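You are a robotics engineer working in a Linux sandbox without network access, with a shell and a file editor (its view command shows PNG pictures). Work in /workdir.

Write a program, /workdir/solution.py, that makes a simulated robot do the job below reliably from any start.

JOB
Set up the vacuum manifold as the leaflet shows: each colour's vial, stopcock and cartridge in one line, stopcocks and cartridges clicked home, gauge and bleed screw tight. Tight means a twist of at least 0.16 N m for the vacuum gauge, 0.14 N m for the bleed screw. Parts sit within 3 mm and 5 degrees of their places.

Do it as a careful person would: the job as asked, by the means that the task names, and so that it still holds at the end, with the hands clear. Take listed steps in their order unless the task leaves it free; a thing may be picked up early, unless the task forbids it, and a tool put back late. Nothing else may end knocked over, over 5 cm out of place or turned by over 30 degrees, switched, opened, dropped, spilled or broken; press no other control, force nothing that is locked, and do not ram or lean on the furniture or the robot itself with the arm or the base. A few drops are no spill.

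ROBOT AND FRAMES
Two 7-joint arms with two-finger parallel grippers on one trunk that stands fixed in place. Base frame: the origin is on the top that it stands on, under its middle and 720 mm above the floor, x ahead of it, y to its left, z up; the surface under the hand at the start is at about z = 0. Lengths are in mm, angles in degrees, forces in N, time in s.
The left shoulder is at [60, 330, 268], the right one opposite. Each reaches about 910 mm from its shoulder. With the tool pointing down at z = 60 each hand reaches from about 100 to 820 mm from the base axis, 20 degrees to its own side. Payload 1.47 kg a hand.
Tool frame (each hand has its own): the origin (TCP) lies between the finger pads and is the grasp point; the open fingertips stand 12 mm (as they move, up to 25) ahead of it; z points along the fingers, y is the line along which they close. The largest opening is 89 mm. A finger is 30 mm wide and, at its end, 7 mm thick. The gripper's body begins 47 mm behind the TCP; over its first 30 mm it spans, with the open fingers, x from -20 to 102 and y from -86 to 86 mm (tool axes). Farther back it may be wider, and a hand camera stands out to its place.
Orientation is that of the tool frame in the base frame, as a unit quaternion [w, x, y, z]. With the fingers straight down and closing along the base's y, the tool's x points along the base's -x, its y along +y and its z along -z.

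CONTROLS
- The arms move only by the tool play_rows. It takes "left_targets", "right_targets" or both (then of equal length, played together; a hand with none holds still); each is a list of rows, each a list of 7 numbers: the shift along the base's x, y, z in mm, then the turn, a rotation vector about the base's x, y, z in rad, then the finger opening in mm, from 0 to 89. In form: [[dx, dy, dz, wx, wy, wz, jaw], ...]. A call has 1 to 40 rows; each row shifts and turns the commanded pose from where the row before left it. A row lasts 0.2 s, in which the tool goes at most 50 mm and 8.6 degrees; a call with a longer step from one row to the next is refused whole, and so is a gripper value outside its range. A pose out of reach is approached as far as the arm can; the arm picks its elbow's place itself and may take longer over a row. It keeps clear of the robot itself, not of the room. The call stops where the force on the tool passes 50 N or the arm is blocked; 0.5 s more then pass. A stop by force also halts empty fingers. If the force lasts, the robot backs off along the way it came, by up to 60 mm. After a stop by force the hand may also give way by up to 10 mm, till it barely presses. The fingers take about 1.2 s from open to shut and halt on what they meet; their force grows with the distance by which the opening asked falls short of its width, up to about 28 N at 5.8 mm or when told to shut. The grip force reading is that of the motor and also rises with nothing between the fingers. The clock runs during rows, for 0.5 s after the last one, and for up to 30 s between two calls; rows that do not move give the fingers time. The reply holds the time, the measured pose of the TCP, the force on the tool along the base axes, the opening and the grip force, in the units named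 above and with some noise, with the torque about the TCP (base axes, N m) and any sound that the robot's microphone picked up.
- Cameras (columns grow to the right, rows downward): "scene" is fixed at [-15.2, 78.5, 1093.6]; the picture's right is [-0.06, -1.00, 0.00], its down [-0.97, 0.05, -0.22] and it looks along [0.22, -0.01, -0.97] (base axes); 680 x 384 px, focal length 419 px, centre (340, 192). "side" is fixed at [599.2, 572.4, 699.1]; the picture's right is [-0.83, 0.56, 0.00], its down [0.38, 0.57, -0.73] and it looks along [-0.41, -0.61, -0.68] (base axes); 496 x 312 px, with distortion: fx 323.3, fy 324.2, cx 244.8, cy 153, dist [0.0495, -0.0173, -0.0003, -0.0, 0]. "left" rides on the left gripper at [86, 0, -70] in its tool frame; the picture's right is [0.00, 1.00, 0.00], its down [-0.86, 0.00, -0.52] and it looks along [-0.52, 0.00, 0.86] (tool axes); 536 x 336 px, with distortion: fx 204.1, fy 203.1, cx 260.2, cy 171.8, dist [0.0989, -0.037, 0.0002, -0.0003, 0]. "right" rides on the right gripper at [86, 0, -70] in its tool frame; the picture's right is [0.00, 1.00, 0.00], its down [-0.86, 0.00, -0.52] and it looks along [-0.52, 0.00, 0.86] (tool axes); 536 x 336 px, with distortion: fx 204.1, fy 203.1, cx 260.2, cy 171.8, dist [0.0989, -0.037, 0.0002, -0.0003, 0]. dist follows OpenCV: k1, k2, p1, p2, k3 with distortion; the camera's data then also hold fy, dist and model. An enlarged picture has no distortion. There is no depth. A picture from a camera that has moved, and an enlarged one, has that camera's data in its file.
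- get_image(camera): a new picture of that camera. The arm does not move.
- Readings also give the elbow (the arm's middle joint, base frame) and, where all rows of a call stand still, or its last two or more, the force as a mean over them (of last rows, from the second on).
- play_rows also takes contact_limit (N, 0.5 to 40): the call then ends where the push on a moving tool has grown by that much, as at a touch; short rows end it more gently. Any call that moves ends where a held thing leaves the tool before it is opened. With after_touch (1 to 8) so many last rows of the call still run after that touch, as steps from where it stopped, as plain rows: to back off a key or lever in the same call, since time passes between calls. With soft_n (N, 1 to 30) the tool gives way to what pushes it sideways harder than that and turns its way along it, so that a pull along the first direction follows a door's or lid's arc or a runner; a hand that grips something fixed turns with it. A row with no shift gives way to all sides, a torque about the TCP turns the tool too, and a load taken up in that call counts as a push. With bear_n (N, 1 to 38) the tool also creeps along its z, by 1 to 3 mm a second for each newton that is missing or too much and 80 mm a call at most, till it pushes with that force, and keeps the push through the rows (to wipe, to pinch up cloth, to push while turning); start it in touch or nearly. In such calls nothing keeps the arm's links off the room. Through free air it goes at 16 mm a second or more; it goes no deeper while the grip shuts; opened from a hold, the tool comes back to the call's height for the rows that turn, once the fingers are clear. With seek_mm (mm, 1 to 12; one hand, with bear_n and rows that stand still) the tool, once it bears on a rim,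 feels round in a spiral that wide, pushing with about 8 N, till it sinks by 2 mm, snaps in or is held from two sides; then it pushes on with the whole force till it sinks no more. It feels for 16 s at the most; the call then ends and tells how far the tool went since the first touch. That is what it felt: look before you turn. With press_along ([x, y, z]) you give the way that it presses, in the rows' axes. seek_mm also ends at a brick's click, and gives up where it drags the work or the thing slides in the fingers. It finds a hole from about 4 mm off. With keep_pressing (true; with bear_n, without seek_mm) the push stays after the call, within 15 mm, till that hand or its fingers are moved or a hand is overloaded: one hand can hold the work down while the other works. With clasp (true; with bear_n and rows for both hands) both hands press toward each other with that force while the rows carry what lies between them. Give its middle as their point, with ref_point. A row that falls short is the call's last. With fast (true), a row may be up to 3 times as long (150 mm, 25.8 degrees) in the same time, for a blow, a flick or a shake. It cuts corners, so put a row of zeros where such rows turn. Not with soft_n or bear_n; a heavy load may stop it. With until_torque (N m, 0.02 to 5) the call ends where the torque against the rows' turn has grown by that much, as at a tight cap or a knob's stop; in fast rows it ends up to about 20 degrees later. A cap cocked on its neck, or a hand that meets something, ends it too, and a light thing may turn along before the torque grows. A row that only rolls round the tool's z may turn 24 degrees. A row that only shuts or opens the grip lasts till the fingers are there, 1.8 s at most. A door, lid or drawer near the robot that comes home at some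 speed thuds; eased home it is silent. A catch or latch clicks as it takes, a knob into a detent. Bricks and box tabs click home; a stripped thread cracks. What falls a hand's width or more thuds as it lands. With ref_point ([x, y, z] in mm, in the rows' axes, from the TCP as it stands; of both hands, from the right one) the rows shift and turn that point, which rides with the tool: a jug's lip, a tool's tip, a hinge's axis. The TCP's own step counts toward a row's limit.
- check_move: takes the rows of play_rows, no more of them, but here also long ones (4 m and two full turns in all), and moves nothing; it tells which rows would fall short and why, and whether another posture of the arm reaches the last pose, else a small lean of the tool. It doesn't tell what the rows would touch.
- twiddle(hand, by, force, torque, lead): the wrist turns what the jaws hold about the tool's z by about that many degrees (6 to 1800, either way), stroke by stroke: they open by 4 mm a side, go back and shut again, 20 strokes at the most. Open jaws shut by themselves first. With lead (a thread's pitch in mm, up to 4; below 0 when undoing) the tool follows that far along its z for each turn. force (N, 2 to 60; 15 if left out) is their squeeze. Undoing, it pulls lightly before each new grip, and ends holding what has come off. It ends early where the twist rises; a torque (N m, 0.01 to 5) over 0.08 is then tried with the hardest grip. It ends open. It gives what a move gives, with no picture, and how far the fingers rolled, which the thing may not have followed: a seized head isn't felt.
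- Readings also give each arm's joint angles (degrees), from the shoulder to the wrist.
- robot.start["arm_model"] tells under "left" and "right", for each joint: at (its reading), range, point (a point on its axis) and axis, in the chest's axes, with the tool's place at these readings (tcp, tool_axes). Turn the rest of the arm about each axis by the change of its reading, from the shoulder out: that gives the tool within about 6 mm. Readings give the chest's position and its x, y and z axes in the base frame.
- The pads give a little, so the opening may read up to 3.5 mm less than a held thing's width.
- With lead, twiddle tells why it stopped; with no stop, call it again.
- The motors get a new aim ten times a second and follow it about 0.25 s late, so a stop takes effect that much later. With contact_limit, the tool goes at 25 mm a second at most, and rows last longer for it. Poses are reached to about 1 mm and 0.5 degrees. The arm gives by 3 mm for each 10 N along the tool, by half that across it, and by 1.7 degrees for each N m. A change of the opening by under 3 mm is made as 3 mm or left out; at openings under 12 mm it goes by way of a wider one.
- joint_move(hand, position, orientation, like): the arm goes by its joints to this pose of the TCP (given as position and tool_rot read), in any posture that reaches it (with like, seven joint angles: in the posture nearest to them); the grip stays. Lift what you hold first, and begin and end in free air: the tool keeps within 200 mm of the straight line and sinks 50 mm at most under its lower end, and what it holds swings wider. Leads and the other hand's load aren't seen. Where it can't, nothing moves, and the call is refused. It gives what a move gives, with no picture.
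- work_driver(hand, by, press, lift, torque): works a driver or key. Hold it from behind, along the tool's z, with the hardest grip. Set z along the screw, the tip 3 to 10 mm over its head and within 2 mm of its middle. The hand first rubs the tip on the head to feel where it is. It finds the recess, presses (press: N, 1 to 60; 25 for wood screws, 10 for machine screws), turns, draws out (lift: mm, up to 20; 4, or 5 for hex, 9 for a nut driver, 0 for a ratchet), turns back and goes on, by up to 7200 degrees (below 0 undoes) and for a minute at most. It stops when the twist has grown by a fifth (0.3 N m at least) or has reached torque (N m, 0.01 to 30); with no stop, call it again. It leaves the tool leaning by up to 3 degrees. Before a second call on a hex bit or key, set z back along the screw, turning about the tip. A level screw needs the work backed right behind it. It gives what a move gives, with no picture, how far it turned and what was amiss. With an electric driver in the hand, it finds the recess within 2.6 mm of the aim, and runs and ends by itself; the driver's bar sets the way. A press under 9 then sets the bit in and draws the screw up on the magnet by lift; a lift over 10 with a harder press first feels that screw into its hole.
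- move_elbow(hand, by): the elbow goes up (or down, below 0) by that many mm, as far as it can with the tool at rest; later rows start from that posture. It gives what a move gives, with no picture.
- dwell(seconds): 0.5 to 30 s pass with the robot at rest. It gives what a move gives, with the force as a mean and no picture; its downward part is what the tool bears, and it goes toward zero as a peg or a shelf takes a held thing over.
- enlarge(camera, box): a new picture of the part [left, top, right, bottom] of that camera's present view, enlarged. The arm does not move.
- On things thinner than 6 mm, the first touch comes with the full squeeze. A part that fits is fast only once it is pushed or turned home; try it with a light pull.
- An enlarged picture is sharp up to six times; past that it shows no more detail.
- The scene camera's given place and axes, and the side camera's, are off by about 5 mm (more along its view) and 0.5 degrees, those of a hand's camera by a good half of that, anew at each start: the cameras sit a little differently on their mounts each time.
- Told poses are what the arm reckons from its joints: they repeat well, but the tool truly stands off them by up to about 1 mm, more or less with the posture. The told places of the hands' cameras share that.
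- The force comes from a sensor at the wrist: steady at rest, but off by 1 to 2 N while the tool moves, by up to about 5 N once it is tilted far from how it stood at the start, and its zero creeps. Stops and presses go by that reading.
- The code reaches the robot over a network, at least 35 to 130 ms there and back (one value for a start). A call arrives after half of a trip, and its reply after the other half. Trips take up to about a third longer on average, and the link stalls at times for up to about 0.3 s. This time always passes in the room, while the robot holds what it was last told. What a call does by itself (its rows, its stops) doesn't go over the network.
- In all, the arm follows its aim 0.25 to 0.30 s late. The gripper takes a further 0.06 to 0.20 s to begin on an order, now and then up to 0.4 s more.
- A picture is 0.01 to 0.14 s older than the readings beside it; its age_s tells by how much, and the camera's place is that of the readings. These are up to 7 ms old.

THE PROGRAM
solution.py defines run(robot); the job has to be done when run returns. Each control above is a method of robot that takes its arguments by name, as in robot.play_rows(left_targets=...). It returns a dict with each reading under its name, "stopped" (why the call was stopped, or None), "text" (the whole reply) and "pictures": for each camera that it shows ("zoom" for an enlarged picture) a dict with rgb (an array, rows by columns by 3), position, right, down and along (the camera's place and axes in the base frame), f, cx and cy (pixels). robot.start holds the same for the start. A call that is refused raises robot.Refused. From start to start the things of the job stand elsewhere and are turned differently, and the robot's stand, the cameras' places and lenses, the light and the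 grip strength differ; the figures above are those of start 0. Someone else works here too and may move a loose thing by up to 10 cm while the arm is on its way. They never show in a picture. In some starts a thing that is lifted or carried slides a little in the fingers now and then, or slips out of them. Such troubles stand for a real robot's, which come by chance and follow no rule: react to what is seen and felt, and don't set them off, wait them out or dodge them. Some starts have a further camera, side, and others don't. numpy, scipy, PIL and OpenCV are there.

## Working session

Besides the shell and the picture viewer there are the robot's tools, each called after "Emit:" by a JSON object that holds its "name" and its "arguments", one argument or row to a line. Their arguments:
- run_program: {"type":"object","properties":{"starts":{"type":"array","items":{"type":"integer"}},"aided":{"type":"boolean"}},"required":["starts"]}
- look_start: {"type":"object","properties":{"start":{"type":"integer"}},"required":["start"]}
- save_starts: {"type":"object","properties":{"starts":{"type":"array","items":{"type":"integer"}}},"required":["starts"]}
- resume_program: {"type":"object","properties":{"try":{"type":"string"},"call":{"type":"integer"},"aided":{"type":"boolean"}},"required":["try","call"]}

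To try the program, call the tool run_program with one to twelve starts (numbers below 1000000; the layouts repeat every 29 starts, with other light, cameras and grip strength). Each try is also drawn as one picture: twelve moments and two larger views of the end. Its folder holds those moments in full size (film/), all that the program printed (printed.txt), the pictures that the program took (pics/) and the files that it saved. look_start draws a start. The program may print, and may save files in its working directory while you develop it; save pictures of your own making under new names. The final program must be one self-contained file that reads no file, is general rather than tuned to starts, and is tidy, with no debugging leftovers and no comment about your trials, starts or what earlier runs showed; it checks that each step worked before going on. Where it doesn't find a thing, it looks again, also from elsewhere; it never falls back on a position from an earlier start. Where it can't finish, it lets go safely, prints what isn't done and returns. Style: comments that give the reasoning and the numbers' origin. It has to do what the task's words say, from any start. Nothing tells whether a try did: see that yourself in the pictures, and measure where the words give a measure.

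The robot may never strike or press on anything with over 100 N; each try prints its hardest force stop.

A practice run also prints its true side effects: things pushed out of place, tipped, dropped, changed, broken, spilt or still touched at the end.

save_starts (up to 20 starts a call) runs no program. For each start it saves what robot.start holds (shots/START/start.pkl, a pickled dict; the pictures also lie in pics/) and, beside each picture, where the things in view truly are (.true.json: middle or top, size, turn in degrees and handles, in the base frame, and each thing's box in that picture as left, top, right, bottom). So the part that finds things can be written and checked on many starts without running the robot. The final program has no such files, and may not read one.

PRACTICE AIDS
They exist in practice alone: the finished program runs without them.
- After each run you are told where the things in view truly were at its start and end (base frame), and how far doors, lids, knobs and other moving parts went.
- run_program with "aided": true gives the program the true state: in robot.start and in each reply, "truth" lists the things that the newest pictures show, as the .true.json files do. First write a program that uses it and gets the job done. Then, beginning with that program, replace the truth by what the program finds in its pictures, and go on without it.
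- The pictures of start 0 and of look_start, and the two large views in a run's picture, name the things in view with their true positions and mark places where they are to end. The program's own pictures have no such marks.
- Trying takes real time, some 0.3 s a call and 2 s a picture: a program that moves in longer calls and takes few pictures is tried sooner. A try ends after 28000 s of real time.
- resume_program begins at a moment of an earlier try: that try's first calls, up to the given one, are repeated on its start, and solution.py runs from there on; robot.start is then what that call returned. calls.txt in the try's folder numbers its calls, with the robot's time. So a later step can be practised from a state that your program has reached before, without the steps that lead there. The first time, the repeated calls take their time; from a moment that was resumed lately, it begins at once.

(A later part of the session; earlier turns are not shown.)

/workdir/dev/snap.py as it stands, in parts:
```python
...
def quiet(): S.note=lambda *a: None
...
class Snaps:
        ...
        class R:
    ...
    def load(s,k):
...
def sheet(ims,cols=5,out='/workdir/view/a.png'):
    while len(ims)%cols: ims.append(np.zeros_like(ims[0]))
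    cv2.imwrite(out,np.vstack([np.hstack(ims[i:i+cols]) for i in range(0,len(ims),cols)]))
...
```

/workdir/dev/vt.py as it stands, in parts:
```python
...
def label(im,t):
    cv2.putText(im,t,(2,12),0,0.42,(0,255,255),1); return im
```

```bash
cd /workdir && grep -n "PICK\|SETBACK\|ASIDE\|^SET \|PASS\|TIGHTEN\|DROPPED\|NOWAY\|locate bleed\|leads bleed" runs/029_start169/log.txt | cut -c1-260 | sed -n '16,75p'
```

```text
301:PICK manifold lid left set in cost 0.83 tool [[259.1, 488.7, 45.7] z[-0.208, -0.003, -0.978] x[0.98, 0.01, -0.21]] w 10.0 24.0 grip [[6.3, -31.0, 45.4] z[-0.208, 0.0, -0.978] x[-0.98, 0.0, 0.21]] pic #215 err [-0.6, -0.4, 0.0] tilt 0/0 yaw -179.0
312:SET manifold lid left [[361.2, 115.0, 131.8] z[0.002, -0.205, -0.979] x[0.0, 0.98, -0.2]] cost 0.0
347:PICK vacuum gauge right set in cost 0.25 tool [[163.7, 136.8, 47.5] z[0.0, -0.0, -1.0] x[-1.0, -0.05, -0.0]] w 39.78 53.78 grip [[0.0, -0.0, 47.5] z[-0.0, -0.0, -1.0] x[-0.97, -0.26, 0.0]] pic #247 err [0.7, -0.2, -0.8] tilt 0/0 yaw -122.0
362:SET vacuum gauge right [[324.2, 214.6, 151.4] z[0.0, 0.002, -1.0] x[-1.0, -0.0, -0.0]] cost 0.0
389:TIGHTEN vacuum gauge right [[323.8, 215.2, 151.9] z[0.0, 0.0, -1.0] x[0.0, 1.0, 0.0]] cost 0.0
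408:locate bleed screw 0.87 [[167.2, -104.9, -0.0] z[-0.0, -0.0, 1.0] x[0.99, 0.11, 0.0]] rivals [] pic #295 err [0.2, 1.1, -0.1] tilt 0/0 yaw -80.0
412:PICK bleed screw left set in cost 0.33 tool [[167.2, -104.9, 43.5] z[-0.0, 0.0, -1.0] x[0.4, 0.92, 0.0]] w 23.56 37.56 grip [[0.0, 0.0, 43.5] z[-0.0, -0.0, -1.0] x[0.5, 0.87, -0.0]] pic #295 err [0.2, 1.1, -0.1] tilt 0/0 yaw -80.0
421:SETBACK the bleed screw isn't where it was
432:locate bleed screw 0.5 [[127.4, -172.6, 0.0] z[-0.0, 0.0, 1.0] x[0.99, -0.13, 0.0]] rivals [] pic #310 err [9.4, 10.4, 5.0] tilt 0/61 yaw -60.0
433:locate bleed screw 0.49 [[126.4, -168.9, 3.0] z[-0.44, -0.775, 0.454] x[0.87, -0.49, -0.0]] rivals [] pic #310 err [1.8, 2.5, -0.2] tilt 63/61 yaw -60.0
434:locate bleed screw 0.26 [[234.6, -53.5, 3.0] z[-0.061, -0.889, 0.454] x[1.0, -0.07, -0.0]] rivals [] pic #310 err [115.7, 116.3, -0.2] tilt 63/61 yaw -60.0
435:locate bleed screw 0.25 [[233.3, -78.2, 46.0] z[-0.0, -0.0, -1.0] x[1.0, -0.06, -0.0]] rivals [] pic #310 err [115.3, 104.8, 21.0] tilt 180/61 yaw -60.0
437:leads bleed screw [(0.61, [120.0, -181.0, 15.0]), (0.41, [226.0, 398.0, 10.0]), (0.35, [145.0, -168.0, 15.0])]
444:locate bleed screw 0.57 [[125.6, -170.4, 3.0] z[-0.474, -0.754, 0.454] x[0.85, -0.53, 0.0]] rivals [] pic #320 err [0.5, 1.3, -0.2] tilt 63/61 yaw -60.0
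445:locate bleed screw 0.5 [[122.4, -178.6, 30.0] z[-0.0, -0.0, -1.0] x[0.99, -0.1, -0.0]] rivals [] pic #320 err [4.4, 4.4, 5.1] tilt 180/61 yaw -60.0
446:locate bleed screw 0.15 [[217.9, -223.8, 3.0] z[-0.767, 0.453, 0.454] x[-0.51, -0.86, -0.0]] rivals [] pic #320 err [88.4, -34.1, -0.2] tilt 63/61 yaw -60.0
448:leads bleed screw [(0.54, [120.0, -193.0, 15.0]), (0.33, [229.0, -14.0, 10.0]), (0.09, [203.0, -215.0, 15.0])]
456:locate bleed screw 0.34 [[247.6, -51.9, 8.2] z[-0.109, 0.042, 0.993] x[0.99, 0.11, 0.1]] rivals [] pic #330 err [128.0, 131.7, 13.1] tilt 7/61 yaw -60.0
457:locate bleed screw 0.28 [[247.7, -57.0, 12.0] z[-0.845, -0.534, -0.0] x[0.53, -0.85, 0.0]] rivals [] pic #330 err [117.1, 118.0, 2.0] tilt 90/61 yaw -60.0
458:locate bleed screw 0.26 [[283.2, 65.7, 12.0] z[-0.87, -0.494, -0.0] x[0.49, -0.87, -0.0]] rivals [] pic #330 err [152.2, 241.3, 2.0] tilt 90/61 yaw -60.0
459:locate bleed screw 0.21 [[250.4, 43.9, 12.0] z[0.8, 0.6, 0.0] x[-0.6, 0.8, 0.0]] rivals [] pic #330 err [144.4, 235.9, 2.0] tilt 90/61 yaw -60.0
461:leads bleed screw [(0.44, [77.0, 86.0, 10.0]), (0.42, [172.0, 251.0, 10.0]), (0.39, [337.0, 168.0, 15.0])]
469:locate bleed screw 0.31 [[55.5, 48.3, 3.0] z[-0.746, -0.488, 0.454] x[0.55, -0.84, 0.0]] rivals [] pic #340 err [-73.6, 224.0, -0.2] tilt 63/61 yaw -60.0
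470:locate bleed screw 0.31 [[52.8, -26.6, 12.0] z[0.858, 0.514, 0.0] x[-0.51, 0.86, 0.0]] rivals [] pic #340 err [-52.3, 164.1, 2.0] tilt 90/61 yaw -60.0
471:locate bleed screw 0.18 [[-36.5, 131.7, 12.0] z[0.998, 0.059, 0.0] x[-0.06, 1.0, -0.0]] rivals [] pic #340 err [-139.6, 315.6, 2.0] tilt 90/61 yaw -60.0
472:locate bleed screw 0.16 [[62.2, 202.6, 3.0] z[0.495, -0.741, 0.454] x[0.83, 0.56, -0.0]] rivals [] pic #340 err [-48.4, 374.5, -0.2] tilt 63/61 yaw -60.0
474:leads bleed screw [(0.48, [110.0, -195.0, 10.0]), (0.47, [118.0, -172.0, 15.0]), (0.43, [-20.0, 133.0, 12.0])]
480:leads bleed screw [(0.82, [281.0, -454.0, 10.0]), (0.63, [131.0, -187.0, 10.0]), (0.2, [358.0, 52.0, 10.0])]
489:locate bleed screw 0.62 [[280.2, -448.7, 30.0] z[-0.0, 0.0, -1.0] x[0.95, 0.31, 0.0]] rivals [] pic #378 err [162.2, -265.7, 5.1] tilt 180/61 yaw -60.0
491:PICK bleed screw right pass cost 4.03 tool [[281.7, -449.5, 40.6] z[-0.093, 0.047, -0.995] x[-0.89, 0.45, 0.1]] w 15.4 29.4 grip [[0.5, 0.0, 10.7] z[-0.105, 0.0, 0.995] x[-0.7, 0.71, -0.07]] pic #378 err [162.2, -265.7, 5.1] tilt 180/61 yaw -60.0
502:SETBACK the fingers didn't get the bleed screw right
511:locate bleed screw 0.6 [[280.3, -448.0, 30.0] z[-0.0, 0.0, -1.0] x[0.98, -0.19, -0.0]] rivals [] pic #393 err [162.3, -265.0, 5.1] tilt 180/61 yaw -60.0
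513:PICK bleed screw right pass cost 5.23 tool [[280.0, -449.6, 40.6] z[0.02, 0.103, -0.995] x[-0.19, -0.98, -0.1]] w 15.4 29.4 grip [[-0.5, 0.0, 10.7] z[0.105, 0.0, 0.995] x[-0.0, -1.0, 0.0]] pic #393 err [162.3, -265.0, 5.1] tilt 180/61 yaw -60.0
520:SETBACK the bleed screw isn't where it was
528:locate bleed screw 0.48 [[280.6, -449.4, 30.0] z[-0.0, 0.0, -1.0] x[0.99, 0.15, -0.0]] rivals [] pic #403 err [162.6, -266.4, 5.0] tilt 180/61 yaw -60.0
529:locate bleed screw 0.47 [[278.3, -448.8, 30.0] z[0.0, 0.0, -1.0] x[0.92, -0.38, 0.0]] rivals [] pic #403 err [160.3, -265.8, 5.0] tilt 180/61 yaw -60.0
530:locate bleed screw 0.44 [[282.2, -454.3, 12.0] z[-0.511, 0.86, 0.0] x[-0.86, -0.51, 0.0]] rivals [] pic #403 err [156.6, -258.4, 2.0] tilt 90/61 yaw -60.0
531:locate bleed screw 0.43 [[278.9, -441.9, 10.1] z[0.151, -0.808, 0.569] x[0.99, 0.16, -0.03]] rivals [] pic #403 err [163.2, -271.0, 8.6] tilt 55/61 yaw -60.0
533:leads bleed screw [(0.51, [332.0, -611.0, 12.0]), (0.42, [281.0, -448.0, 15.0]), (0.36, [325.0, -634.0, 15.0])]
541:locate bleed screw 0.51 [[348.1, -639.4, 12.0] z[-0.516, -0.857, 0.0] x[0.86, -0.52, -0.0]] rivals [] pic #413 err [222.3, -469.2, 2.0] tilt 90/61 yaw -60.0
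542:locate bleed screw 0.5 [[322.6, -659.1, 12.0] z[1.0, -0.016, -0.0] x[0.02, 1.0, 0.0]] rivals [] pic #413 err [219.5, -476.3, 2.0] tilt 90/61 yaw -60.0
543:locate bleed screw 0.43 [[333.3, -617.8, 12.0] z[-1.0, 0.011, -0.0] x[-0.01, -1.0, -0.0]] rivals [] pic #413 err [200.4, -434.7, 2.0] tilt 90/61 yaw -60.0
544:locate bleed screw 0.42 [[287.5, -614.8, 0.0] z[0.0, -0.0, 1.0] x[0.99, -0.14, -0.0]] rivals [] pic #413 err [169.5, -431.8, 5.0] tilt 0/61 yaw -60.0
546:leads bleed screw [(0.47, [342.0, -581.0, 15.0]), (0.46, [281.0, -726.0, 12.0]), (0.44, [342.0, -666.0, 12.0])]
554:locate bleed screw 0.5 [[338.1, -658.8, 12.0] z[0.533, -0.846, 0.0] x[0.85, 0.53, -0.0]] rivals [] pic #423 err [228.1, -488.5, 2.0] tilt 90/61 yaw -60.0
555:locate bleed screw 0.43 [[288.3, -610.8, 12.0] z[-0.832, 0.555, -0.0] x[-0.56, -0.83, 0.0]] rivals [] pic #423 err [157.8, -419.5, 2.0] tilt 90/61 yaw -60.0
556:locate bleed screw 0.4 [[283.7, -675.9, -0.0] z[0.0, -0.0, 1.0] x[1.0, 0.03, -0.0]] rivals [] pic #423 err [165.7, -492.9, 4.9] tilt 0/61 yaw -60.0
557:locate bleed screw 0.4 [[334.4, -602.9, 3.0] z[0.889, -0.056, 0.454] x[0.06, 1.0, -0.0]] rivals [] pic #423 err [229.7, -420.7, -0.2] tilt 63/61 yaw -60.0
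559:leads bleed screw [(0.48, [308.0, -636.0, 12.0]), (0.47, [353.0, -591.0, 10.0]), (0.43, [350.0, -669.0, 10.0])]
567:locate bleed screw 0.49 [[318.9, -622.0, 3.0] z[-0.48, -0.751, 0.454] x[0.84, -0.54, 0.0]] rivals [] pic #433 err [193.7, -450.2, -0.2] tilt 63/61 yaw -60.0
568:locate bleed screw 0.46 [[303.3, -624.3, 3.0] z[-0.891, -0.001, 0.454] x[0.0, -1.0, -0.0]] rivals [] pic #433 err [172.0, -441.3, -0.2] tilt 63/61 yaw -60.0
569:locate bleed screw 0.45 [[270.1, -722.2, 12.0] z[0.515, 0.857, -0.0] x[-0.86, 0.51, 0.0]] rivals [] pic #433 err [159.8, -526.4, 2.0] tilt 90/61 yaw -60.0
570:locate bleed screw 0.42 [[338.8, -576.8, 3.0] z[0.756, -0.471, 0.454] x[0.53, 0.85, -0.0]] rivals [] pic #433 err [232.1, -400.8, -0.2] tilt 63/61 yaw -60.0
572:leads bleed screw [(0.56, [311.0, -625.0, 10.0]), (0.55, [366.0, -587.0, 10.0]), (0.54, [361.0, -656.0, 10.0])]
578:leads bleed screw [(0.84, [276.0, -453.0, 15.0]), (0.68, [146.0, -188.0, 15.0]), (0.66, [110.0, -193.0, 10.0])]
587:locate bleed screw 0.54 [[280.7, -450.6, 30.0] z[-0.0, 0.0, -1.0] x[0.98, 0.18, -0.0]] rivals [] pic #471 err [162.7, -267.6, 5.0] tilt 180/61 yaw -60.0
588:locate bleed screw 0.51 [[280.3, -449.0, 30.0] z[-0.0, 0.0, -1.0] x[1.0, -0.06, -0.0]] rivals [] pic #471 err [162.3, -266.0, 5.1] tilt 180/61 yaw -60.0
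589:locate bleed screw 0.35 [[306.4, -501.8, 36.8] z[-0.077, 0.919, -0.386] x[-0.99, -0.03, 0.13]] rivals [] pic #471 err [187.2, -305.0, 21.0] tilt 113/61 yaw -60.0
590:locate bleed screw 0.28 [[294.0, -443.9, 3.0] z[0.28, 0.846, 0.454] x[-0.95, 0.31, -0.0]] rivals [] pic #471 err [180.2, -248.3, -0.2] tilt 63/61 yaw -60.0
592:leads bleed screw [(0.5, [280.0, -448.0, 15.0]), (0.47, [312.0, -648.0, 12.0]), (0.46, [317.0, -722.0, 15.0])]
```

```bash
cd /workdir && cat dev/src/02_shapes.py | sed -n 1,240p
```

```text
# ---------------------------------------------------------------------------------------------
# Shapes
# ---------------------------------------------------------------------------------------------

COLOURS = ("red", "yellow", "green", "blue")
LOOKS = COLOURS + ("white", "dark", "any")      # how a solid stands out from what is behind it

# Which stretch of a rim shows as an edge: where it bounds the solid's outline, where it faces
# the camera (a painted band's end), or wherever it is in sight (a face unlike its sides).
OUTLINE, NEAR, WHOLE = range(3)


class Solid:
    """A box, or a cylinder along z, in its thing's frame."""

    def __init__(self, x, y, z, look=None, rims=(OUTLINE, OUTLINE), round_=False, clear=False):
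        low, high = np.array([x, y, z], float).T
        self.middle, self.half = (low + high) / 2, (high - low) / 2
        self.look, self.rims, self.round, self.clear = look, rims, round_, clear

    def moved(self, step):
        twin = copy.copy(self)
        twin.middle = self.middle + step
        return twin

    def distance(self, points):
        """Signed distance from the surface, below 0 inside."""
        q = np.abs(points - self.middle)
        if self.round:
            q = np.stack([np.hypot(q[..., 0], q[..., 1]), q[..., 2]], -1) - self.half[1:]
        else:
            q = q - self.half
        return norm(np.maximum(q, 0)) + np.minimum(q.max(-1), 0)

    def crossing(self, points, rays):
        """Where each line enters and leaves; 0.3 mm is shaved off so that own edges miss."""
        p, half = points - self.middle, np.maximum(self.half - 0.3, 1e-3)
        rays = np.where(np.abs(rays) < 1e-6, 1e-6, rays)
        ends = (-half - p) / rays, (half - p) / rays
        enter, leave = np.minimum(*ends).max(-1), np.maximum(*ends).min(-1)
        if self.round:
            a = (rays[:, :2] ** 2).sum(1)
            b = (p[:, :2] * rays[:, :2]).sum(1) / a
            chord = np.sqrt(np.maximum(b * b - ((p[:, :2] ** 2).sum(1) - half[0] ** 2) / a, 0))
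            enter, leave = np.maximum(enter, -b - chord), np.minimum(leave, -b + chord)
        return enter, leave

    def surface(self, spacing):
        counts = np.ceil(2 * self.half / spacing).astype(int) + 1
        grid = np.array(list(itertools.product(*[np.linspace(-1, 1, n) for n in counts])))
        grid = grid[np.abs(grid).max(1) > 0.999]
        if self.round:
            grid[:, :2] = unit(grid[:, :2]) * np.abs(grid[:, :2]).max(1, keepdims=True)
        return self.middle + grid * self.half

    def edges(self):
        """Edge samples: point, tangent, the two faces' normals, the outward way, the rule."""
        def spread(half):
            count = int(np.clip(half / 2, 1, 10))
            return (np.arange(count) + 0.5) / count * 2 * half - half

        def around(count):
            return [turn(Z, 360 * k / count)[:, 0] for k in range(count)]

        if self.round:
            radius, half = self.half[1:]
            walls = [(r * radius, r) for r in around(int(np.clip(2 * radius, 6, 30)))]
            posts = [(r * radius, turn(Z, -7.5) @ r, turn(Z, 7.5) @ r) for r in around(24)]
        else:
            half, sides = self.half[2], [X, Y, -X, -Y]
            walls = [(n * self.half + t * s, n) for n, t in zip(sides, sides[1:] + sides)
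                     for s in spread(abs(t @ self.half))]
            posts = [((a + b) * self.half, a, b) for a, b in zip(sides, sides[1:] + sides)]
        for end, rule in zip((-Z, Z), self.rims):
            for point, normal in walls if rule is not None else ():
                out = {OUTLINE: normal + end, NEAR: end, WHOLE: normal}[rule]
                yield self.middle + point + end * half, np.cross(Z, normal), normal, end, out, rule
        for point, a, b in posts if half > 1.5 else ():
            for s in spread(half):
                yield self.middle + point + s * Z, Z, a, b, a + b, OUTLINE


def cylinder(radius, z, look=None, rims=(OUTLINE, OUTLINE), at=(0, 0), clear=False):
    x, y = ((c - radius, c + radius) for c in at)
    return Solid(x, y, z, look, rims, True, clear)


class Shape:
    """Solids that move as one."""

    def __init__(self, *solids):
        self.solids = solids
        corners = np.array([s.middle + k * s.half for s in solids for k in (-1, 1)])
        self.middle = (corners.min(0) + corners.max(0)) / 2
        self.radius = norm(corners.max(0) - self.middle)
        rows = [(*e, LOOKS.index(s.look)) for s in solids if s.look for e in s.edges()]
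        self.edges = [np.array(column) for column in zip(*rows)]

    def distance(self, points):
        return np.min([s.distance(points) for s in self.solids], 0)

    def surface(self, spacing):
        return np.concatenate([s.surface(spacing) for s in self.solids])

    def hides(self, points, rays, looks):
        """No edge shows behind a solid, nor in front of one of its own colour."""
        hidden = np.zeros(len(points), bool)
        for solid in self.solids:
            if not solid.clear:
                enter, leave = solid.crossing(points, rays)
                alike = solid.look in COLOURS and looks == LOOKS.index(solid.look)
                hidden |= (enter < leave) & ((leave > 0) | alike)
        return hidden


class Thing:
    def __init__(self, name, shape, pose=None):
        self.name, self.shape, self.pose = name, shape, pose

    @property
    def middle(self):
        return place(self.pose, self.shape.middle)

    def distance(self, points):
        return self.shape.distance(place(inverse(self.pose), points))


# All sizes below were measured in pictures. The tank and the lid share one frame: x runs from the
# gauge's end to the bleed screw's, y toward the handle, and the places lie in one line 6 mm off
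# the middle, 42 mm apart.
LINE = {name: np.array([42.0 * k - 105, -6, 0])
        for k, name in enumerate(("gauge",) + COLOURS + ("bleed",))}
RING_HEIGHT = 41
LID_HEIGHT = 86         # the tank is 92 high and the lid's skirt sinks 6 into it
PORT_HEIGHT = 25        # over the lid's underside

TANK = Shape(
    *[Solid((-122, 122), y, (0, 92), clear=True) for y in ((-38, -35), (35, 38))],
    *[Solid(x, (-38, 38), (0, 92), clear=True) for x in ((-122, -119), (119, 122))],
    Solid((-92, 92), (-29, 17), (0, RING_HEIGHT)),
    *[cylinder(16, (RING_HEIGHT,) * 2, c, (None, WHOLE), LINE[c][:2]) for c in COLOURS])
LID = Shape(
    Solid((-118, 118), (-34, 34), (0, 6)),
    Solid((-125, 125), (-41, 41), (6, 14), "white", (None, OUTLINE)),
    Solid((-19, 19), (26, 36), (14, 38)),
    cylinder(8.8, (16, PORT_HEIGHT), "yellow", at=LINE["gauge"][:2]),
    cylinder(7.4, (16, PORT_HEIGHT), "dark", at=LINE["bleed"][:2]),
    *[cylinder(7.2, (15, PORT_HEIGHT - 1), c, at=LINE[c][:2]) for c in COLOURS])
FITTINGS_HOLDER = Shape(
    Solid((-95, 95), (-85, 85), (0, 16), "dark"),
    *[cylinder(r, (16, 16), "dark", (None, WHOLE), (x, y)) for x, y, r in
      [(-40, -62, 5.4), (40, -62, 3.8)] + [(x, y, 2.6) for x in (-69, -23, 23, 69) for y in (0, 55)]])
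VIAL_HOLDER = Shape(Solid((-95, 95), (-20, 20), (0, 25), "dark"))
LEVER = Shape(cylinder(6.5, (7, 28)), Solid((9.5, 11.7), (-1.8, 1.8), (8.6, 24.2), "white"))      # a stopcock's
# A leaflet's frame lies in its face, with x along the foot and y up the slope.
LEAFLET = Shape(Solid((-210, 210), (0, 298), (0, 0), "white", (None, WHOLE)),
                Solid((-215, 215), (0, 303), (-130, 0), clear=True))
LEAFLET_SLOPE = 63


class Part(Thing):
    """A part that is set in. Its frame starts at its lower tip, with z up its axis.

    length: from tip to top.
    spot:   how far up the axis the patch lies by which it is noticed in a picture.
    rests:  the ways it can rest: its axes, and the tip's height (below 0 where it is in a hole).
    grips:  the stretches of the axis that are fit to be held, each with its width.
    head:   how far the fingers reach over its top when they set it in.
    seat:   the tip's height over the bench when it is home.
    mouth:  how far above that the tip meets its hole.
    spins:  the turns about its axis, in the tank's frame, that the leaflet allows.
    """

    def __init__(self, kind, colour=None):
        self.kind, self.colour = kind, colour
        self.line = LINE.get(colour or kind, np.zeros(3))
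        self.stem = np.zeros(3)         # a point on the line along which it is held
        self.spins = range(0, 360, 15)
        self.leads = []                 # where else it may be, if it isn't at its pose
        upright, upside_down = np.eye(3), turn(X, 180)
        if kind == "vial":
            shape = Shape(cylinder(7.8, (0, 20), clear=True),
                          cylinder(7.9, (20, 43), "any", (None, None), clear=True),
                          cylinder(8.3, (43.2, 69.2), colour, (NEAR, NEAR)),
                          cylinder(7.9, (72, 74), "any", (None, WHOLE), clear=True))
            self.length, self.spot, self.head = 74, 59, 17
            self.rests = [(upright, 5), (turn(X, 90), 8)]
            self.grips = [(5, 74, 16)]
            self.seat, self.mouth = 8, 33
        elif kind == "stopcock":
            shape = Shape(cylinder(2, (0.4, 7), colour, (OUTLINE, None)),
                          cylinder(6.5, (7, 28), colour),
                          Solid((6.5, 9), (-2.5, 2.5), (11, 17)),
                          LEVER.solids[1])
            self.length, self.spot, self.head = 28, 16.5, 10
            # It rolls until the lever meets the bench, 20 degrees below the level.
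            self.rests = [(turn(X, 90) @ turn(Z, roll), 6.5) for roll in (-20, 200)] + [(upright, -7)]
            self.grips = [(7, 28, 18)]
            self.seat, self.mouth = 104, 7
            self.spins = [-90]          # the lever, along x, faces away from the lid's handle
        elif kind == "cartridge":
            shape = Shape(cylinder(1.8, (0.4, 7), "white", (OUTLINE, None)),
                          cylinder(5, (7, 12)),
                          cylinder(7.75, (12, 35), "white", (None, None)),
                          cylinder(8.1, (35.2, 66.5), colour, (NEAR, NEAR)),
                          cylinder(7.75, (67, 70.5)),
                          cylinder(10.5, (70.5, 73), "white"))
            self.length, self.spot, self.head = 73, 51, 15
            self.rests = [(turn(X, 87.3), 7.2), (upside_down, 73), (upright, -8)]
            self.grips = [(13, 70, 16), (70.5, 73, 21)]
            self.seat, self.mouth = 125, 7
        elif kind == "gauge":
            shape = Shape(cylinder(4.5, (0, 9), "yellow", (OUTLINE, None)),
                          cylinder(8.7, (8.4, 17), "yellow", (OUTLINE, None)),
                          cylinder(19.9, (17.5, 36), "dark"),
                          cylinder(18.3, (36, 36.4), "white", (None, WHOLE)))
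            self.length, self.spot, self.head = 37, 32, 13
            self.rests = [(upright, 0), (turn(X, 90), 20), (upside_down, 37), (upright, -8)]
            self.grips = [(9, 16, 18), (19, 36, 40)]
            self.seat, self.mouth = 103.5, 7.5
        elif kind == "bleed":
            shape = Shape(cylinder(3.2, (0.4, 10), "any", (OUTLINE, None)),
                          cylinder(7.7, (9.4, 17), "any", (WHOLE, None)),
                          cylinder(11.8, (16.6, 29.5), "any", (WHOLE, WHOLE)))
            self.length, self.spot, self.head = 30, 26, 11
            self.rests = [(upright, 0), (turn(X, 90), 12), (turn(X, 63), 3), (upside_down, 30), (upright, -8)]
            self.grips = [(10, 16.5, 16), (17, 30, 24)]
            self.seat, self.mouth = 103.5, 7.5
        else:       # the lid, which is held by its handle
            shape, self.stem = LID, 31 * Y
            self.length, self.spot, self.head = 38, 21, 17
            self.rests = [(upright, 0)]
            self.grips = [(15, 38, 10)]
            self.seat, self.mouth = LID_HEIGHT, 6
            self.spins = [0]
        self.skin = shape.surface(5 if kind == "lid" else 2)
        titles = {"gauge": "vacuum gauge", "bleed": "bleed screw", "lid": "manifold lid"}
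        super().__init__(titles.get(kind, f"{colour} {kind}"), shape)
```

```bash
cd /workdir && cat dev/src/03_vision.py; sed -n 245,284p dev/src/05_scout.py
```

```text
# ---------------------------------------------------------------------------------------------
# Pictures, and fitting shapes to them
# ---------------------------------------------------------------------------------------------

def feature(rgb, look):
    """How much each pixel has this look, scaled so that a sure edge steps by about 1 or more."""
    r, g, b = rgb[..., 0], rgb[..., 1], rgb[..., 2]
    if look == "white":
        return np.log(np.minimum(np.minimum(r, g), b) + 12) / 0.12
    if look == "dark":
        return np.log(g + 12) / -0.12
    if look == "any":
        # Bare steel may match the bench in brightness, yet differ from it in tint.
        return (np.log(g + 12) + 1j * np.log((b + 12) / (r + 12))) / 0.05
    excess = {"red": lambda: (r - np.maximum(g, b) - 0.6 * np.abs(g - b)) / (r + 15) / 0.45,
              "yellow": lambda: (np.minimum(r, g) - b) / (np.maximum(r, g) + 15) / 0.5,
              "green": lambda: (g - np.maximum(r, b)) / (g + 15) / 0.35,
              "blue": lambda: (b - np.maximum(r, g)) / (b + 15) / 0.45}[look]()
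    return 3 * np.clip(excess, 0, 1)


class View:
    """An enlarged picture, which has no distortion, or several from one spot joined into one."""

    def __init__(self, pictures, camera):
        first = pictures[0]
        self.camera, self.f = camera, first["f"]
        self.hands = camera.arm.bodies() + camera.arm.other.bodies()     # as they stood just then
        self.told = frame(first["position"], Rotation.from_matrix(
            np.array([first["right"], first["down"], first["along"]]).T).as_matrix())
        # Each picture's corners, in pixels of the first one and from the optical axis.
        spans = [(np.array([(0, 0), p["rgb"].shape[1::-1]]) - (p["cx"], p["cy"])) * self.f / p["f"]
                 for p in pictures]
        self.centre = -np.min(spans, (0, 1))
        self.size = tuple(np.round(np.max(spans, (0, 1)) + self.centre).astype(int))
        self.rgb = np.full((*self.size[::-1], 3), np.median(first["rgb"], (0, 1)), np.float32)
        for picture, span in zip(pictures, spans):
            scale = self.f / picture["f"]
            warp = np.c_[np.eye(2) * scale, span[0] + self.centre + (scale - 1) / 2]
            cv2.warpAffine(picture["rgb"].astype(np.float32), warp, self.size, self.rgb,
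                           borderMode=cv2.BORDER_TRANSPARENT)
        self.rgb = cv2.GaussianBlur(self.rgb, (0, 0), 0.7) * camera.balance(self.rgb)

    @property
    def pose(self):
        return self.told @ self.camera.correction

    @property
    def eye(self):
        return self.pose[:3, 3]

    def pixel(self, points):
        p = place(inverse(self.pose), points)
        return self.f * p[..., :2] / np.maximum(p[..., 2:], 1) + self.centre - 0.5

    def shows(self, points):
        uv = self.pixel(points)
        return ((uv > 2) & (uv < np.array(self.size) - 3)).all(-1)

    def ray(self, pixel):
        return self.pose[:3, :3] @ unit([*(np.asarray(pixel) + 0.5 - self.centre), self.f])

    def at_height(self, ray, height):
        return self.eye + ray * (height - self.eye[2]) / min(ray[2], -1e-3)

    def sample(self, uv):
        uv = uv.astype(np.float32)      # OpenCV takes under 32768 rows at a time
        return np.concatenate([cv2.remap(self.rgb, uv[k:k + 30000], None, cv2.INTER_LINEAR,
                                         borderMode=cv2.BORDER_REPLICATE)
                               for k in range(0, len(uv), 30000)])

    def patches(self, colour):
        """Rays to the patches of a colour that have the size of a part, a port or a ring."""
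        mask = (feature(self.rgb, colour) > 1.4).astype(np.uint8)
        _, _, stats, centres = cv2.connectedComponentsWithStats(mask)
        rays = []
        for area, centre in zip(stats[1:, 4], centres[1:]):
            ray = self.ray(centre)
            depth = (self.at_height(ray, 20) - self.eye) @ self.pose[:3, 2]
            if ray[2] < -0.3 and 50 < area * (depth / self.f) ** 2 < 2500:
                rays.append(ray)
        return rays

    def outlines(self, solid, look, area, cell, yaws=(0,), count=6, sides=None):
        """Level poses at which the solid's upper rim matches edges best, by a matched filter."""
        height = solid.middle[2] + solid.half[2]
        x, y = (np.arange(low, high, cell) for low, high in area)
        ground = np.stack([*np.meshgrid(x, y, indexing="ij"), np.full((len(x), len(y)), height)], -1)
        level = feature(cv2.GaussianBlur(self.sample(self.pixel(ground)), (0, 0), 0.8), look)
        # Slopes as complex numbers; squared, they lose their sign, for rims of no known contrast.
        power = 2 if look == "any" else 1
        slopes = [2 * (np.gradient(c, axis=0) + 1j * np.gradient(c, axis=1))
                  for c in (level.real, level.imag)]
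        field = sum(s ** power for s in slopes)
        field = field / (np.abs(field) + 0.5) * self.shows(ground)
        flat = Solid(*[(-h, h) for h in solid.half], rims=(None, WHOLE), round_=solid.round)
        rim = [(e[0], e[2]) for e in flat.edges() if e[5] == WHOLE and (sides is None or sides(e[2]))]
        reach = int(norm(solid.half[:2]) / cell) + 2
        best, heading = np.zeros((2, len(x), len(y)))
        for yaw in yaws:
            kernel = np.zeros((2 * reach + 1,) * 2, complex)
            for point, normal in rim:
                i, j = np.round((turn(Z, yaw) @ point)[:2] / cell).astype(int) + reach
                kernel[i, j] += complex(*(turn(Z, yaw) @ -normal)[:2]) ** power / len(rim)
            match = sum(cv2.filter2D(np.float32(part(field)), -1, np.float32(part(kernel)),
                                     borderType=cv2.BORDER_CONSTANT) for part in (np.real, np.imag))
            heading[match > best] = yaw
            best = np.maximum(best, match)
        poses = []
        for _ in range(count):
            i, j = np.unravel_index(best.argmax(), best.shape)
            if best[i, j] < 0.2:
                break
            poses.append(frame([x[i], y[j], 0], turn(Z, heading[i, j])))
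            best[max(i - reach // 2, 0):i + reach // 2, max(j - reach // 2, 0):j + reach // 2] = 0
        return poses


def find_edges(view, shape, poses, reach, screens=()):
    """Look for the shape's edges within reach of where each pose puts them.

    Gives, for each edge sample in sight: the pose's number, the point, the way across the edge,
    how far that way the picture's edge lies (mm), how sure it is (0 to 1), and the search's step.
    Last come the pose numbers of the samples that the screens hide or the picture misses.
    """
    points, tangents, face_a, face_b, outward, rules, looks = shape.edges
    axes, origins = poses[:, :3, :3], poses[:, :3, 3]
    eyes = np.einsum("hji,hj->hi", axes, view.eye - origins)
    a, b = (eyes @ n.T > (points * n).sum(1) for n in (face_a, face_b))
    h, i = np.nonzero(np.choose(rules, [a ^ b, a, a | b]))
    rays = unit(eyes[h] - points[i])
    world = np.einsum("nij,nj->ni", axes[h], points[i]) + origins[h]
    colours = np.where(rules[i] == NEAR, -1, looks[i])      # a band's end shows against any background
    bare, seen = ~shape.hides(points[i], rays, colours), view.shows(world)
    for screen in (*screens, *view.hands):
        aside = norm(np.cross(screen.middle - origins[0], unit(view.eye - origins[0])))
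        if screen.shape is not shape and aside < screen.shape.radius + 2 * shape.radius:
            local = inverse(screen.pose)
            seen &= ~screen.shape.hides(place(local, world), unit(view.eye - world) @ local[:3, :3].T, colours)
    missed, seen = h[bare & ~seen], bare & seen
    h, i, rays, world = h[seen], i[seen], rays[seen], world[seen]
    if not len(h):
        return h, world, world, *np.zeros((3, 0)), missed
    across = unit(np.cross(tangents[i], rays))
    across *= np.sign((across * outward[i]).sum(1))[:, None]
    across = np.einsum("nij,nj->ni", axes[h], across)
    uv = view.pixel(world)
    per_mm = view.pixel(world + across) - uv
    step = np.maximum(reach / 4, 1.1 / np.maximum(norm(per_mm), 0.1))
    rgb = view.sample(uv[:, None] + np.arange(-5, 6)[:, None] * (per_mm * step[:, None])[:, None])
    drop = np.zeros((len(h), 9))
    for k in np.unique(looks[i]):
        level = feature(rgb[looks[i] == k], LOOKS[k])
        change = level[:, :-2] - level[:, 2:]
        drop[looks[i] == k] = np.abs(change) if LOOKS[k] == "any" else np.maximum(change, 0)
    # Take the nearest clear peak, so that a strong edge close by doesn't draw a faint one away.
    offsets = np.arange(-4, 5)
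    padded = np.pad(drop, ((0, 0), (1, 1)))
    peaks = (drop >= padded[:, :-2]) & (drop >= padded[:, 2:])
    pick = (peaks * np.tanh(drop / 1.5) * (1 - 0.03 * offsets ** 2)).argmax(1)
    left, peak, right = (padded[np.arange(len(h)), pick + k] for k in range(3))
    fine = 0.5 * (right - left) / np.maximum(2 * peak - left - right, 1e-6)
    return h, world, across, (offsets[pick] + fine) * step, np.minimum(peak, 1), step, missed


FREE = (30, 30, 30, 40, 40, 40)             # how far a fit may stray: mm along, degrees round x, y, z
LEVEL = (30, 30, 0.05, 0.05, 0.05, 40)      # for what rests on the table


def fit(views, shape, poses, stray=FREE, axes=np.eye(3), screens=(), reaches=(5, 5, 3, 2, 1.2)):
    """Move all these poses till the shape's edges lie on the pictures'; gives (score, pose).

    The score is the share of the edges that are met. stray is meant along and round axes.
    """
    poses = np.array(poses, float).reshape(-1, 4, 4)
    both = np.kron(np.eye(2), axes)
    prior = both @ np.diag(np.r_[stray[:3], np.radians(stray[3:])] ** -2.0) @ both.T
    strayed = np.zeros((len(poses), 6))
    for stage, reach in enumerate((*reaches, 1.2)):
        count = len(poses)
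        middles = poses[:, :3, :3] @ shape.middle + poses[:, :3, 3]
        h, points, across, offset, sure, step, missed = map(
            np.concatenate, zip(*[find_edges(v, shape, poses, reach, screens) for v in views]))
        met = sure ** 2 / (1 + (offset / np.maximum(step, 0.65)) ** 4)
        # A pose that leaves few edges in sight is marked down, or it would win too easily.
        score = np.bincount(h, met, count) / (
            np.bincount(h, minlength=count) + 0.25 * np.bincount(missed, minlength=count) + 3 * len(views))
        if stage == len(reaches):
            return score.max(), poses[score.argmax()]
        # Neighbouring samples err alike, so each counts as good to a few steps only.
        weight = sure ** 2 / (1 + (offset / (2 * step)) ** 2) ** 2 / (2 * step) ** 2
        slope = np.c_[across, np.cross(points - middles[h], across)]
        sums = np.zeros((count, 6, 7))
        np.add.at(sums, h, (weight[:, None] * slope)[:, :, None] * np.c_[slope, offset][:, None])
        move = np.linalg.solve(sums[:, :, :6] + prior, sums[:, :, 6:] - prior @ strayed[..., None])[..., 0]
        strayed += move
        poses[:, :3, :3] = Rotation.from_rotvec(move[:, 3:]).as_matrix() @ poses[:, :3, :3]
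        poses[:, :3, 3] = middles + move[:, :3] - poses[:, :3, :3] @ shape.middle
        if stage >= 1:      # carry only the better half on
            keep = np.argsort(-score)[:max(4, count // 2)]
            poses, strayed = poses[keep], strayed[keep]

        for merit, score, pose, spot in found:
            others = [self.fit_at(rival, spot, views)[0] for rival in rivals] if merit > sure else []
            note('locate', part.name, merit, pose, 'rivals', np.array(others), error(part, pose))  # DEV
            if merit > sure and score > max(others, default=0):
                return pose
        # A near miss is worth a better look.
        part.leads = [pose for merit, _, pose, _ in found[:1] if 0.4 < merit <= sure] + part.leads
        if part.kind == "vial":     # its band and its ring make one patch, which misleads the search above
            score, pose = self.fit_in_ring(part, views)
            if score > IN_RING:
                return pose
        return None

    def track(self, thing, views, stray=LEVEL, least=SURE, screens=None):
        """Correct a pose that is nearly known; says whether the thing is still there."""
        poses = [shifted(thing.pose, step) for step in (0 * X, 5 * X, -5 * X, 5 * Y, -5 * Y)]
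        score, pose = fit(views, thing.shape, poses, stray, screens=self.screens() if screens is None else screens)
        note('track', thing.name, score, pose, 'moved', norm(place(pose, thing.shape.middle) - thing.middle), error(thing, pose))  # DEV
        if score > least:
            thing.pose = pose
        return score > least

    def calibrate(self, views):
        """Find how each hand camera truly sits, from the tank's rings seen from all round.

        The unknowns are each camera's shift and turn, the tank's place, and for each view a
        small shift of its own for the arm's error. Their spreads are those stated for the robot.
        """
        cameras, tank = [arm.camera for arm in self.arms], self.tank
        spreads = np.r_[np.tile(np.r_[3, 3, 4, np.radians([0.35] * 3)], 2), 30, 30, 1, [0.5] * 3 * len(views)]
        total = np.zeros(len(spreads))
        for reach in (12, 10, 8, 5, 3, 2, 1.2, 1.2):
            normal, pull = np.diag(spreads ** -2.0), -total / spreads ** 2
            for k, view in enumerate(views):
                own = slice(15 + 3 * k, 18 + 3 * k)
                _, points, across, offset, sure, step, _ = find_edges(
                    view, TANK, shifted(tank.pose, total[own])[None], reach)
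                slope, c, axes = np.zeros((len(points), len(spreads))), 6 * cameras.index(view.camera), view.pose[:3, :3]
                slope[:, c:c + 6] = -np.c_[across @ axes, np.cross(points - view.eye, across) @ axes]
                slope[:, 12:15] = np.c_[across[:, :2], np.cross(points - tank.middle, across)[:, 2]]
```

```bash
cd /workdir && grep -n "^@.* locate" runs/029_start169/log.txt | sed -n '7,16p' | tr '\n' ' '; echo; sed -n 405,424p runs/029_start169/log.txt | cut -c1-220; cat > /tmp/p1.py <<'EOF'
import sys; sys.path.insert(0,'/workdir/dev')
from snap import *
quiet()
ims=[]
for spec in sys.argv[1:]:
    d,ks=spec.split(':'); R=Snaps(d)
    for k in ks.split(','):
        f,a,kw=R.load(int(k))
        for v in a[1]:
            im=cv2.imread(v.files[0]); ims.append(label(cv2.resize(im,(536,336)),f'{R.start}@{k}'))
sheet(ims,min(len(ims),3))
EOF
grep -n "locate bleed\|^@.* locate" runs/029_start165/log.txt | cut -c1-200 | sed -n 7,40p
```

```text
216:@36 locate 237:@39 locate 339:@56 locate 403:@68 locate 427:@72 locate 440:@74 locate 451:@76 locate 464:@78 locate 484:@81 locate 506:@84 locate 
  fit_at bleed screw 0.36 [[187.4, -100.9, 0.2] z[-0.03, 0.263, 0.964] x[-0.87, -0.48, 0.1]] 0.34 [[186.5, -93.8, 0.0] z[0.0, 0.0, 1.0] x[1.0, 0.06, -0.0]]
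  fit_at bleed screw 0.84 [[167.4, -103.9, -0.7] z[-0.013, -0.046, 0.999] x[1.0, 0.01, 0.01]] 0.8 [[167.2, -104.9, -0.0] z[-0.0, -0.0, 1.0] x[0.99, 0.12, 0.0]]
  fit_at bleed screw 0 [[202.1, -207.7, 22.6] z[0.004, -0.088, -0.996] x[1.0, -0.01, 0.01]] 0.37 [[199.6, -201.9, 30.0] z[-0.0, 0.0, -1.0] x[0.97, 0.23, 0.0]]
locate bleed screw 0.87 [[167.2, -104.9, -0.0] z[-0.0, -0.0, 1.0] x[0.99, 0.11, 0.0]] rivals [] pic #295 err [0.2, 1.1, -0.1] tilt 0/0 yaw -80.0
@69 track
track fittings holder 0.24 [[319.4, -144.1, -0.0] z[-0.0, -0.0, 1.0] x[1.0, -0.0, 0.0]] moved 1.08 pic #295 err [-0.6, 0.9, -0.0] tilt 0/0 yaw -90.0
@70 picking took 1.2
PICK bleed screw left set in cost 0.33 tool [[167.2, -104.9, 43.5] z[-0.0, 0.0, -1.0] x[0.4, 0.92, 0.0]] w 23.56 37.56 grip [[0.0, 0.0, 43.5] z[-0.0, -0.0, -1.0] x[0.5, 0.87, -0.0]] pic #295 err [0.2, 1.1, -0.1] tilt 0/0
   . 577.2 #296 l play_  [230.2, 709.9, 400.2] F [0.7, 0.2, 0.6] gap 37.5 
   . 579.8 #297 r joint {'dq': 0.9} [416.8, -252.3, 295.0] F [-0.5, -0.1, -0.2] gap 58.8 
   . 582.1 #298 r joint {'dq': 1.2} [229.5, -709.9, 400.4] F [-0.1, -0.5, -0.3] gap 58.8 
   . 584.2 #299 l joint {'dq': 3.0} [519.8, 286.0, 253.0] F [1.0, 0.0, 0.6] gap 37.5 
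   . 586.9 #300 l joint {'dq': 6.8} [168.0, -104.5, 108.5] F [0.9, 0.2, 0.7] gap 37.5 
   . 588.6 #302 l play_  [166.5, -105.2, 108.2] F [1.1, 0.3, 0.4] gap 37.5 
@71 track
track bleed screw 0.04 [[171.8, -105.8, -0.0] z[-0.0, -0.0, 1.0] x[0.99, 0.11, 0.0]] moved 4.72 pic #303 err [53.8, 77.2, 4.9] tilt 0/61 yaw -60.0
SETBACK the bleed screw isn't where it was
   . 590.9 #304 l joint {'dq': 16.6} [520.7, 291.6, 251.8] F [1.6, 0.6, 0.3] gap 37.5 
   . 593.2 #305 l joint {'dq': 0.8} [229.6, 709.9, 400.4] F [0.9, 0.3, 0.2] gap 37.5 
   . 594.8 #306 r joint {'dq': 1.0} [440.3, -386.2, 297.0] F [-0.2, -0.2, -0.5] gap 58.8 
161:@25 locate
210:@33 locate
300:@50 locate
358:@62 locate
363:locate bleed screw 0.81 [[133.8, -243.9, -0.0] z[-0.0, -0.0, 1.0] x[1.0, -0.08, 0.0]] rivals [] pic #253 err [-0.2, 0.1, -0.1] tilt 0/0 yaw 175.0
389:@66 locate
393:locate bleed screw 0.55 [[145.7, 150.1, 3.0] z[0.891, -0.01, 0.454] x[0.01, 1.0, -0.0]] rivals [] pic #277 err [0.0, -0.1, -0.2] tilt 63/62 yaw -83.0
394:locate bleed screw 0.41 [[167.8, 168.0, 12.0] z[-0.07, -0.998, -0.0] x[1.0, -0.07, 0.0]] rivals [] pic #277 err [7.8, 3.1, 2.0] tilt 90/62 yaw -83.0
395:locate bleed screw 0.32 [[156.0, 141.4, 12.0] z[0.82, 0.573, -0.0] x[-0.57, 0.82, -0.0]] rivals [] pic #277 err [9.2, -0.0, 2.0] tilt 90/62 yaw -83.0
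401:@68 locate
406:locate bleed screw 0.41 [[398.2, 352.0, 55.0] z[0.0, 0.0, -1.0] x[0.99, -0.12, 0.0]] rivals [] pic #288 err [239.2, 202.0, 30.0] tilt 180/62 yaw -83.0
407:locate bleed screw 0.4 [[312.6, 364.2, 55.0] z[-0.0, -0.0, -1.0] x[0.99, -0.17, -0.0]] rivals [] pic #288 err [153.6, 214.2, 30.0] tilt 180/62 yaw -83.0
408:locate bleed screw 0.36 [[359.1, 365.3, 55.0] z[0.0, 0.0, -1.0] x[1.0, -0.02, 0.0]] rivals [] pic #288 err [200.1, 215.3, 30.0] tilt 180/62 yaw -83.0
409:locate bleed screw 0.36 [[352.0, 350.0, 55.0] z[0.0, -0.0, -1.0] x[1.0, 0.05, -0.0]] rivals [] pic #288 err [193.0, 200.0, 30.0] tilt 180/62 yaw -83.0
414:@70 locate
419:locate bleed screw 0.37 [[395.5, 364.3, 11.1] z[0.197, -0.567, 0.8] x[0.92, 0.4, 0.06]] rivals [] pic #298 err [239.5, 205.8, 13.1] tilt 37/62 yaw -83.0
420:locate bleed screw 0.35 [[435.9, 339.3, 3.0] z[0.889, 0.053, 0.454] x[-0.06, 1.0, 0.0]] rivals [] pic #298 err [290.2, 190.1, -0.2] tilt 63/62 yaw -83.0
421:locate bleed screw 0.31 [[352.4, 346.8, 55.0] z[0.0, -0.0, -1.0] x[0.99, -0.15, 0.0]] rivals [] pic #298 err [193.4, 196.8, 30.0] tilt 180/62 yaw -83.0
422:locate bleed screw 0.16 [[448.8, 412.7, -0.0] z[0.0, -0.0, 1.0] x[1.0, -0.07, -0.0]] rivals [] pic #298 err [289.8, 262.7, 4.9] tilt 0/62 yaw -83.0
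427:@72 locate
432:locate bleed screw 0.4 [[308.1, 389.4, -0.0] z[0.0, 0.0, 1.0] x[1.0, 0.07, -0.0]] rivals [] pic #308 err [149.1, 239.4, 4.9] tilt 0/62 yaw -83.0
433:locate bleed screw 0.37 [[310.6, 393.6, 3.0] z[-0.891, -0.006, 0.454] x[0.01, -1.0, 0.0]] rivals [] pic #308 err [138.3, 243.5, -0.2] tilt 63/62 yaw -83.0
434:locate bleed screw 0.35 [[294.3, 393.0, 3.0] z[0.809, 0.374, 0.454] x[-0.42, 0.91, -0.0]] rivals [] pic #308 err [147.4, 248.6, -0.2] tilt 63/62 yaw -83.0
435:locate bleed screw 0.33 [[282.6, 373.3, 12.0] z[0.069, 0.998, 0.0] x[-1.0, 0.07, 0.0]] rivals [] pic #308 err [124.6, 238.2, 2.0] tilt 90/62 yaw -83.0
447:@75 locate
452:locate bleed screw 0.52 [[145.9, 149.4, 3.0] z[0.891, 0.003, 0.454] x[-0.0, 1.0, -0.0]] rivals [] pic #346 err [0.2, -0.6, -0.2] tilt 63/62 yaw -83.0
453:locate bleed screw 0.5 [[169.0, 167.6, 3.0] z[-0.103, -0.885, 0.454] x[0.99, -0.12, 0.0]] rivals [] pic #346 err [8.4, 4.3, -0.2] tilt 63/62 yaw -83.0
454:locate bleed screw 0.42 [[154.0, 148.8, 23.7] z[1.0, -0.014, -0.016] x[0.02, 0.99, 0.14]] rivals [] pic #346 err [9.9, -1.4, 13.5] tilt 91/62 yaw -83.0
455:locate bleed screw 0.31 [[147.2, 156.1, 3.0] z[0.446, -0.771, 0.454] x[0.87, 0.5, 0.0]] rivals [] pic #346 err [-5.1, -5.5, -0.2] tilt 63/62 yaw -83.0
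460:@77 locate
465:locate bleed screw 0.34 [[368.4, 324.4, 37.0] z[0.904, 0.428, 0.0] x[-0.43, 0.9, 0.0]] rivals [] pic #356 err [222.9, 180.8, 27.0] tilt 90/62 yaw -83.0
466:locate bleed screw 0.33 [[285.1, 360.1, 18.9] z[0.071, -0.434, 0.898] x[0.85, 0.5, 0.18]] rivals [] pic #356 err [127.1, 203.6, 22.3] tilt 26/62 yaw -83.0
467:locate bleed screw 0.29 [[438.7, 331.0, 55.0] z[0.0, 0.0, -1.0] x[1.0, -0.06, 0.0]] rivals [] pic #356 err [279.7, 181.0, 30.0] tilt 180/62 yaw -83.0
468:locate bleed screw 0.26 [[442.6, 306.7, 37.0] z[-0.037, 0.999, -0.0] x[-1.0, -0.04, 0.0]] rivals [] pic #356 err [283.0, 171.6, 27.0] tilt 90/62 yaw -83.0
```

```bash
cd /workdir && sed -n 364,388p runs/029_start165/log.txt | cut -c1-200; python /tmp/p1.py 029_start169:72,74,81 029_start165:66,75,62
```

```text
@63 picking took 43.3
PICK bleed screw right lay aside cost 10.38 tool [[137.3, -234.2, 42.4] z[-0.227, -0.629, -0.743] x[0.25, 0.7, -0.67]] w 23.56 37.56 grip [[20.7, 0.0, 38.4] z[-0.669, 0.0, -0.743] x[0.19, 0.97, -0.17]
   . 495.9 #254 r play_  [85.0, -89.3, 144.7] F [0.1, 0.0, 0.2] gap 37.7 
   . 499.2 #255 r joint {'dq': 1.2} [125.2, -144.6, 146.3] F [-0.6, 0.1, -0.5] gap 37.7 
   . 500.6 #256 r joint {'dq': 3.6} [152.3, -194.1, 90.4] F [-0.6, -0.6, -0.4] gap 37.7 
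   . 501.6 #258 r play_  [152.2, -192.0, 90.6] F [-0.6, -0.3, -0.4] gap 37.7 
@64 track
track bleed screw 0.73 [[134.1, -241.8, 0.0] z[-0.0, 0.0, 1.0] x[1.0, -0.08, 0.0]] moved 2.1 pic #259 err [0.1, 2.2, -0.0] tilt 0/0 yaw 175.0
   . 502.6 #260 r play_  [149.3, -197.7, 83.9] F [-0.6, -0.2, -0.2] gap 37.7 
   . 506.8 #261 r play_ {'contact_limit': 4} [137.7, -231.7, 42.0] F [-0.5, 0.1, -0.2] gap 37.7 
   . 508.2 #262 r play_  [137.7, -231.7, 41.9] F [-0.5, 0.1, -0.1] gap 24.1 
   . 509.7 #263 r play_  [137.2, -231.3, 98.8] F [-0.5, -0.3, -1.0] gap 24.1 
@65 staging took 0.2
ASIDE bleed screw right [[176.0, 150.0, 31.4] z[-0.358, 0.0, -0.934] x[-0.93, 0.0, 0.36]]
   . 511.6 #264 r joint {'dq': 2.4} [156.2, -190.5, 221.1] F [-0.5, 0.0, -0.8] gap 24.1 
   . 514.9 #265 r joint {'dq': 3.2} [176.2, 150.2, 91.8] F [0.4, -0.9, -0.1] gap 24.1 
   . 515.8 #267 r play_  [176.1, 150.1, 91.3] F [0.4, -0.9, -0.1] gap 24.1 
   . 520.6 #268 r play_ {'contact_limit': 8} [175.8, 150.3, 33.6] F [0.2, -0.3, 0.8] gap 24.1 ["stopped in row 20 (right hand): the force on the tool changed by as much as was asked; the commanded pos
   . 521.8 #269 r play_  [175.7, 150.2, 33.5] F [0.1, -0.6, 0.3] gap 38.5 
   . 523.2 #270 r play_  [175.9, 149.0, 89.8] F [0.3, -1.0, 0.5] gap 38.5 
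   . 525.0 #271 r joint {'dq': 2.5} [174.9, 148.6, 229.7] F [0.3, -0.9, 0.5] gap 38.5 
   . 526.9 #272 r joint {'dq': 11.6} [517.9, -280.9, 315.0] F [0.7, -0.6, 0.5] gap 38.5 
   . 529.8 #273 r joint {'dq': 0.2} [230.4, -710.2, 400.3] F [0.6, -0.6, 0.4] gap 38.5 
   . 533.0 #274 l joint {'dq': 0.3} [266.2, 211.3, 175.7] F [0.2, 0.1, 0.5] gap 30.0 
   . 535.3 #276 l joint {'dq': 0.6} [218.7, 41.0, 175.3] F [0.6, 0.0, 0.4] gap 30.0 
```

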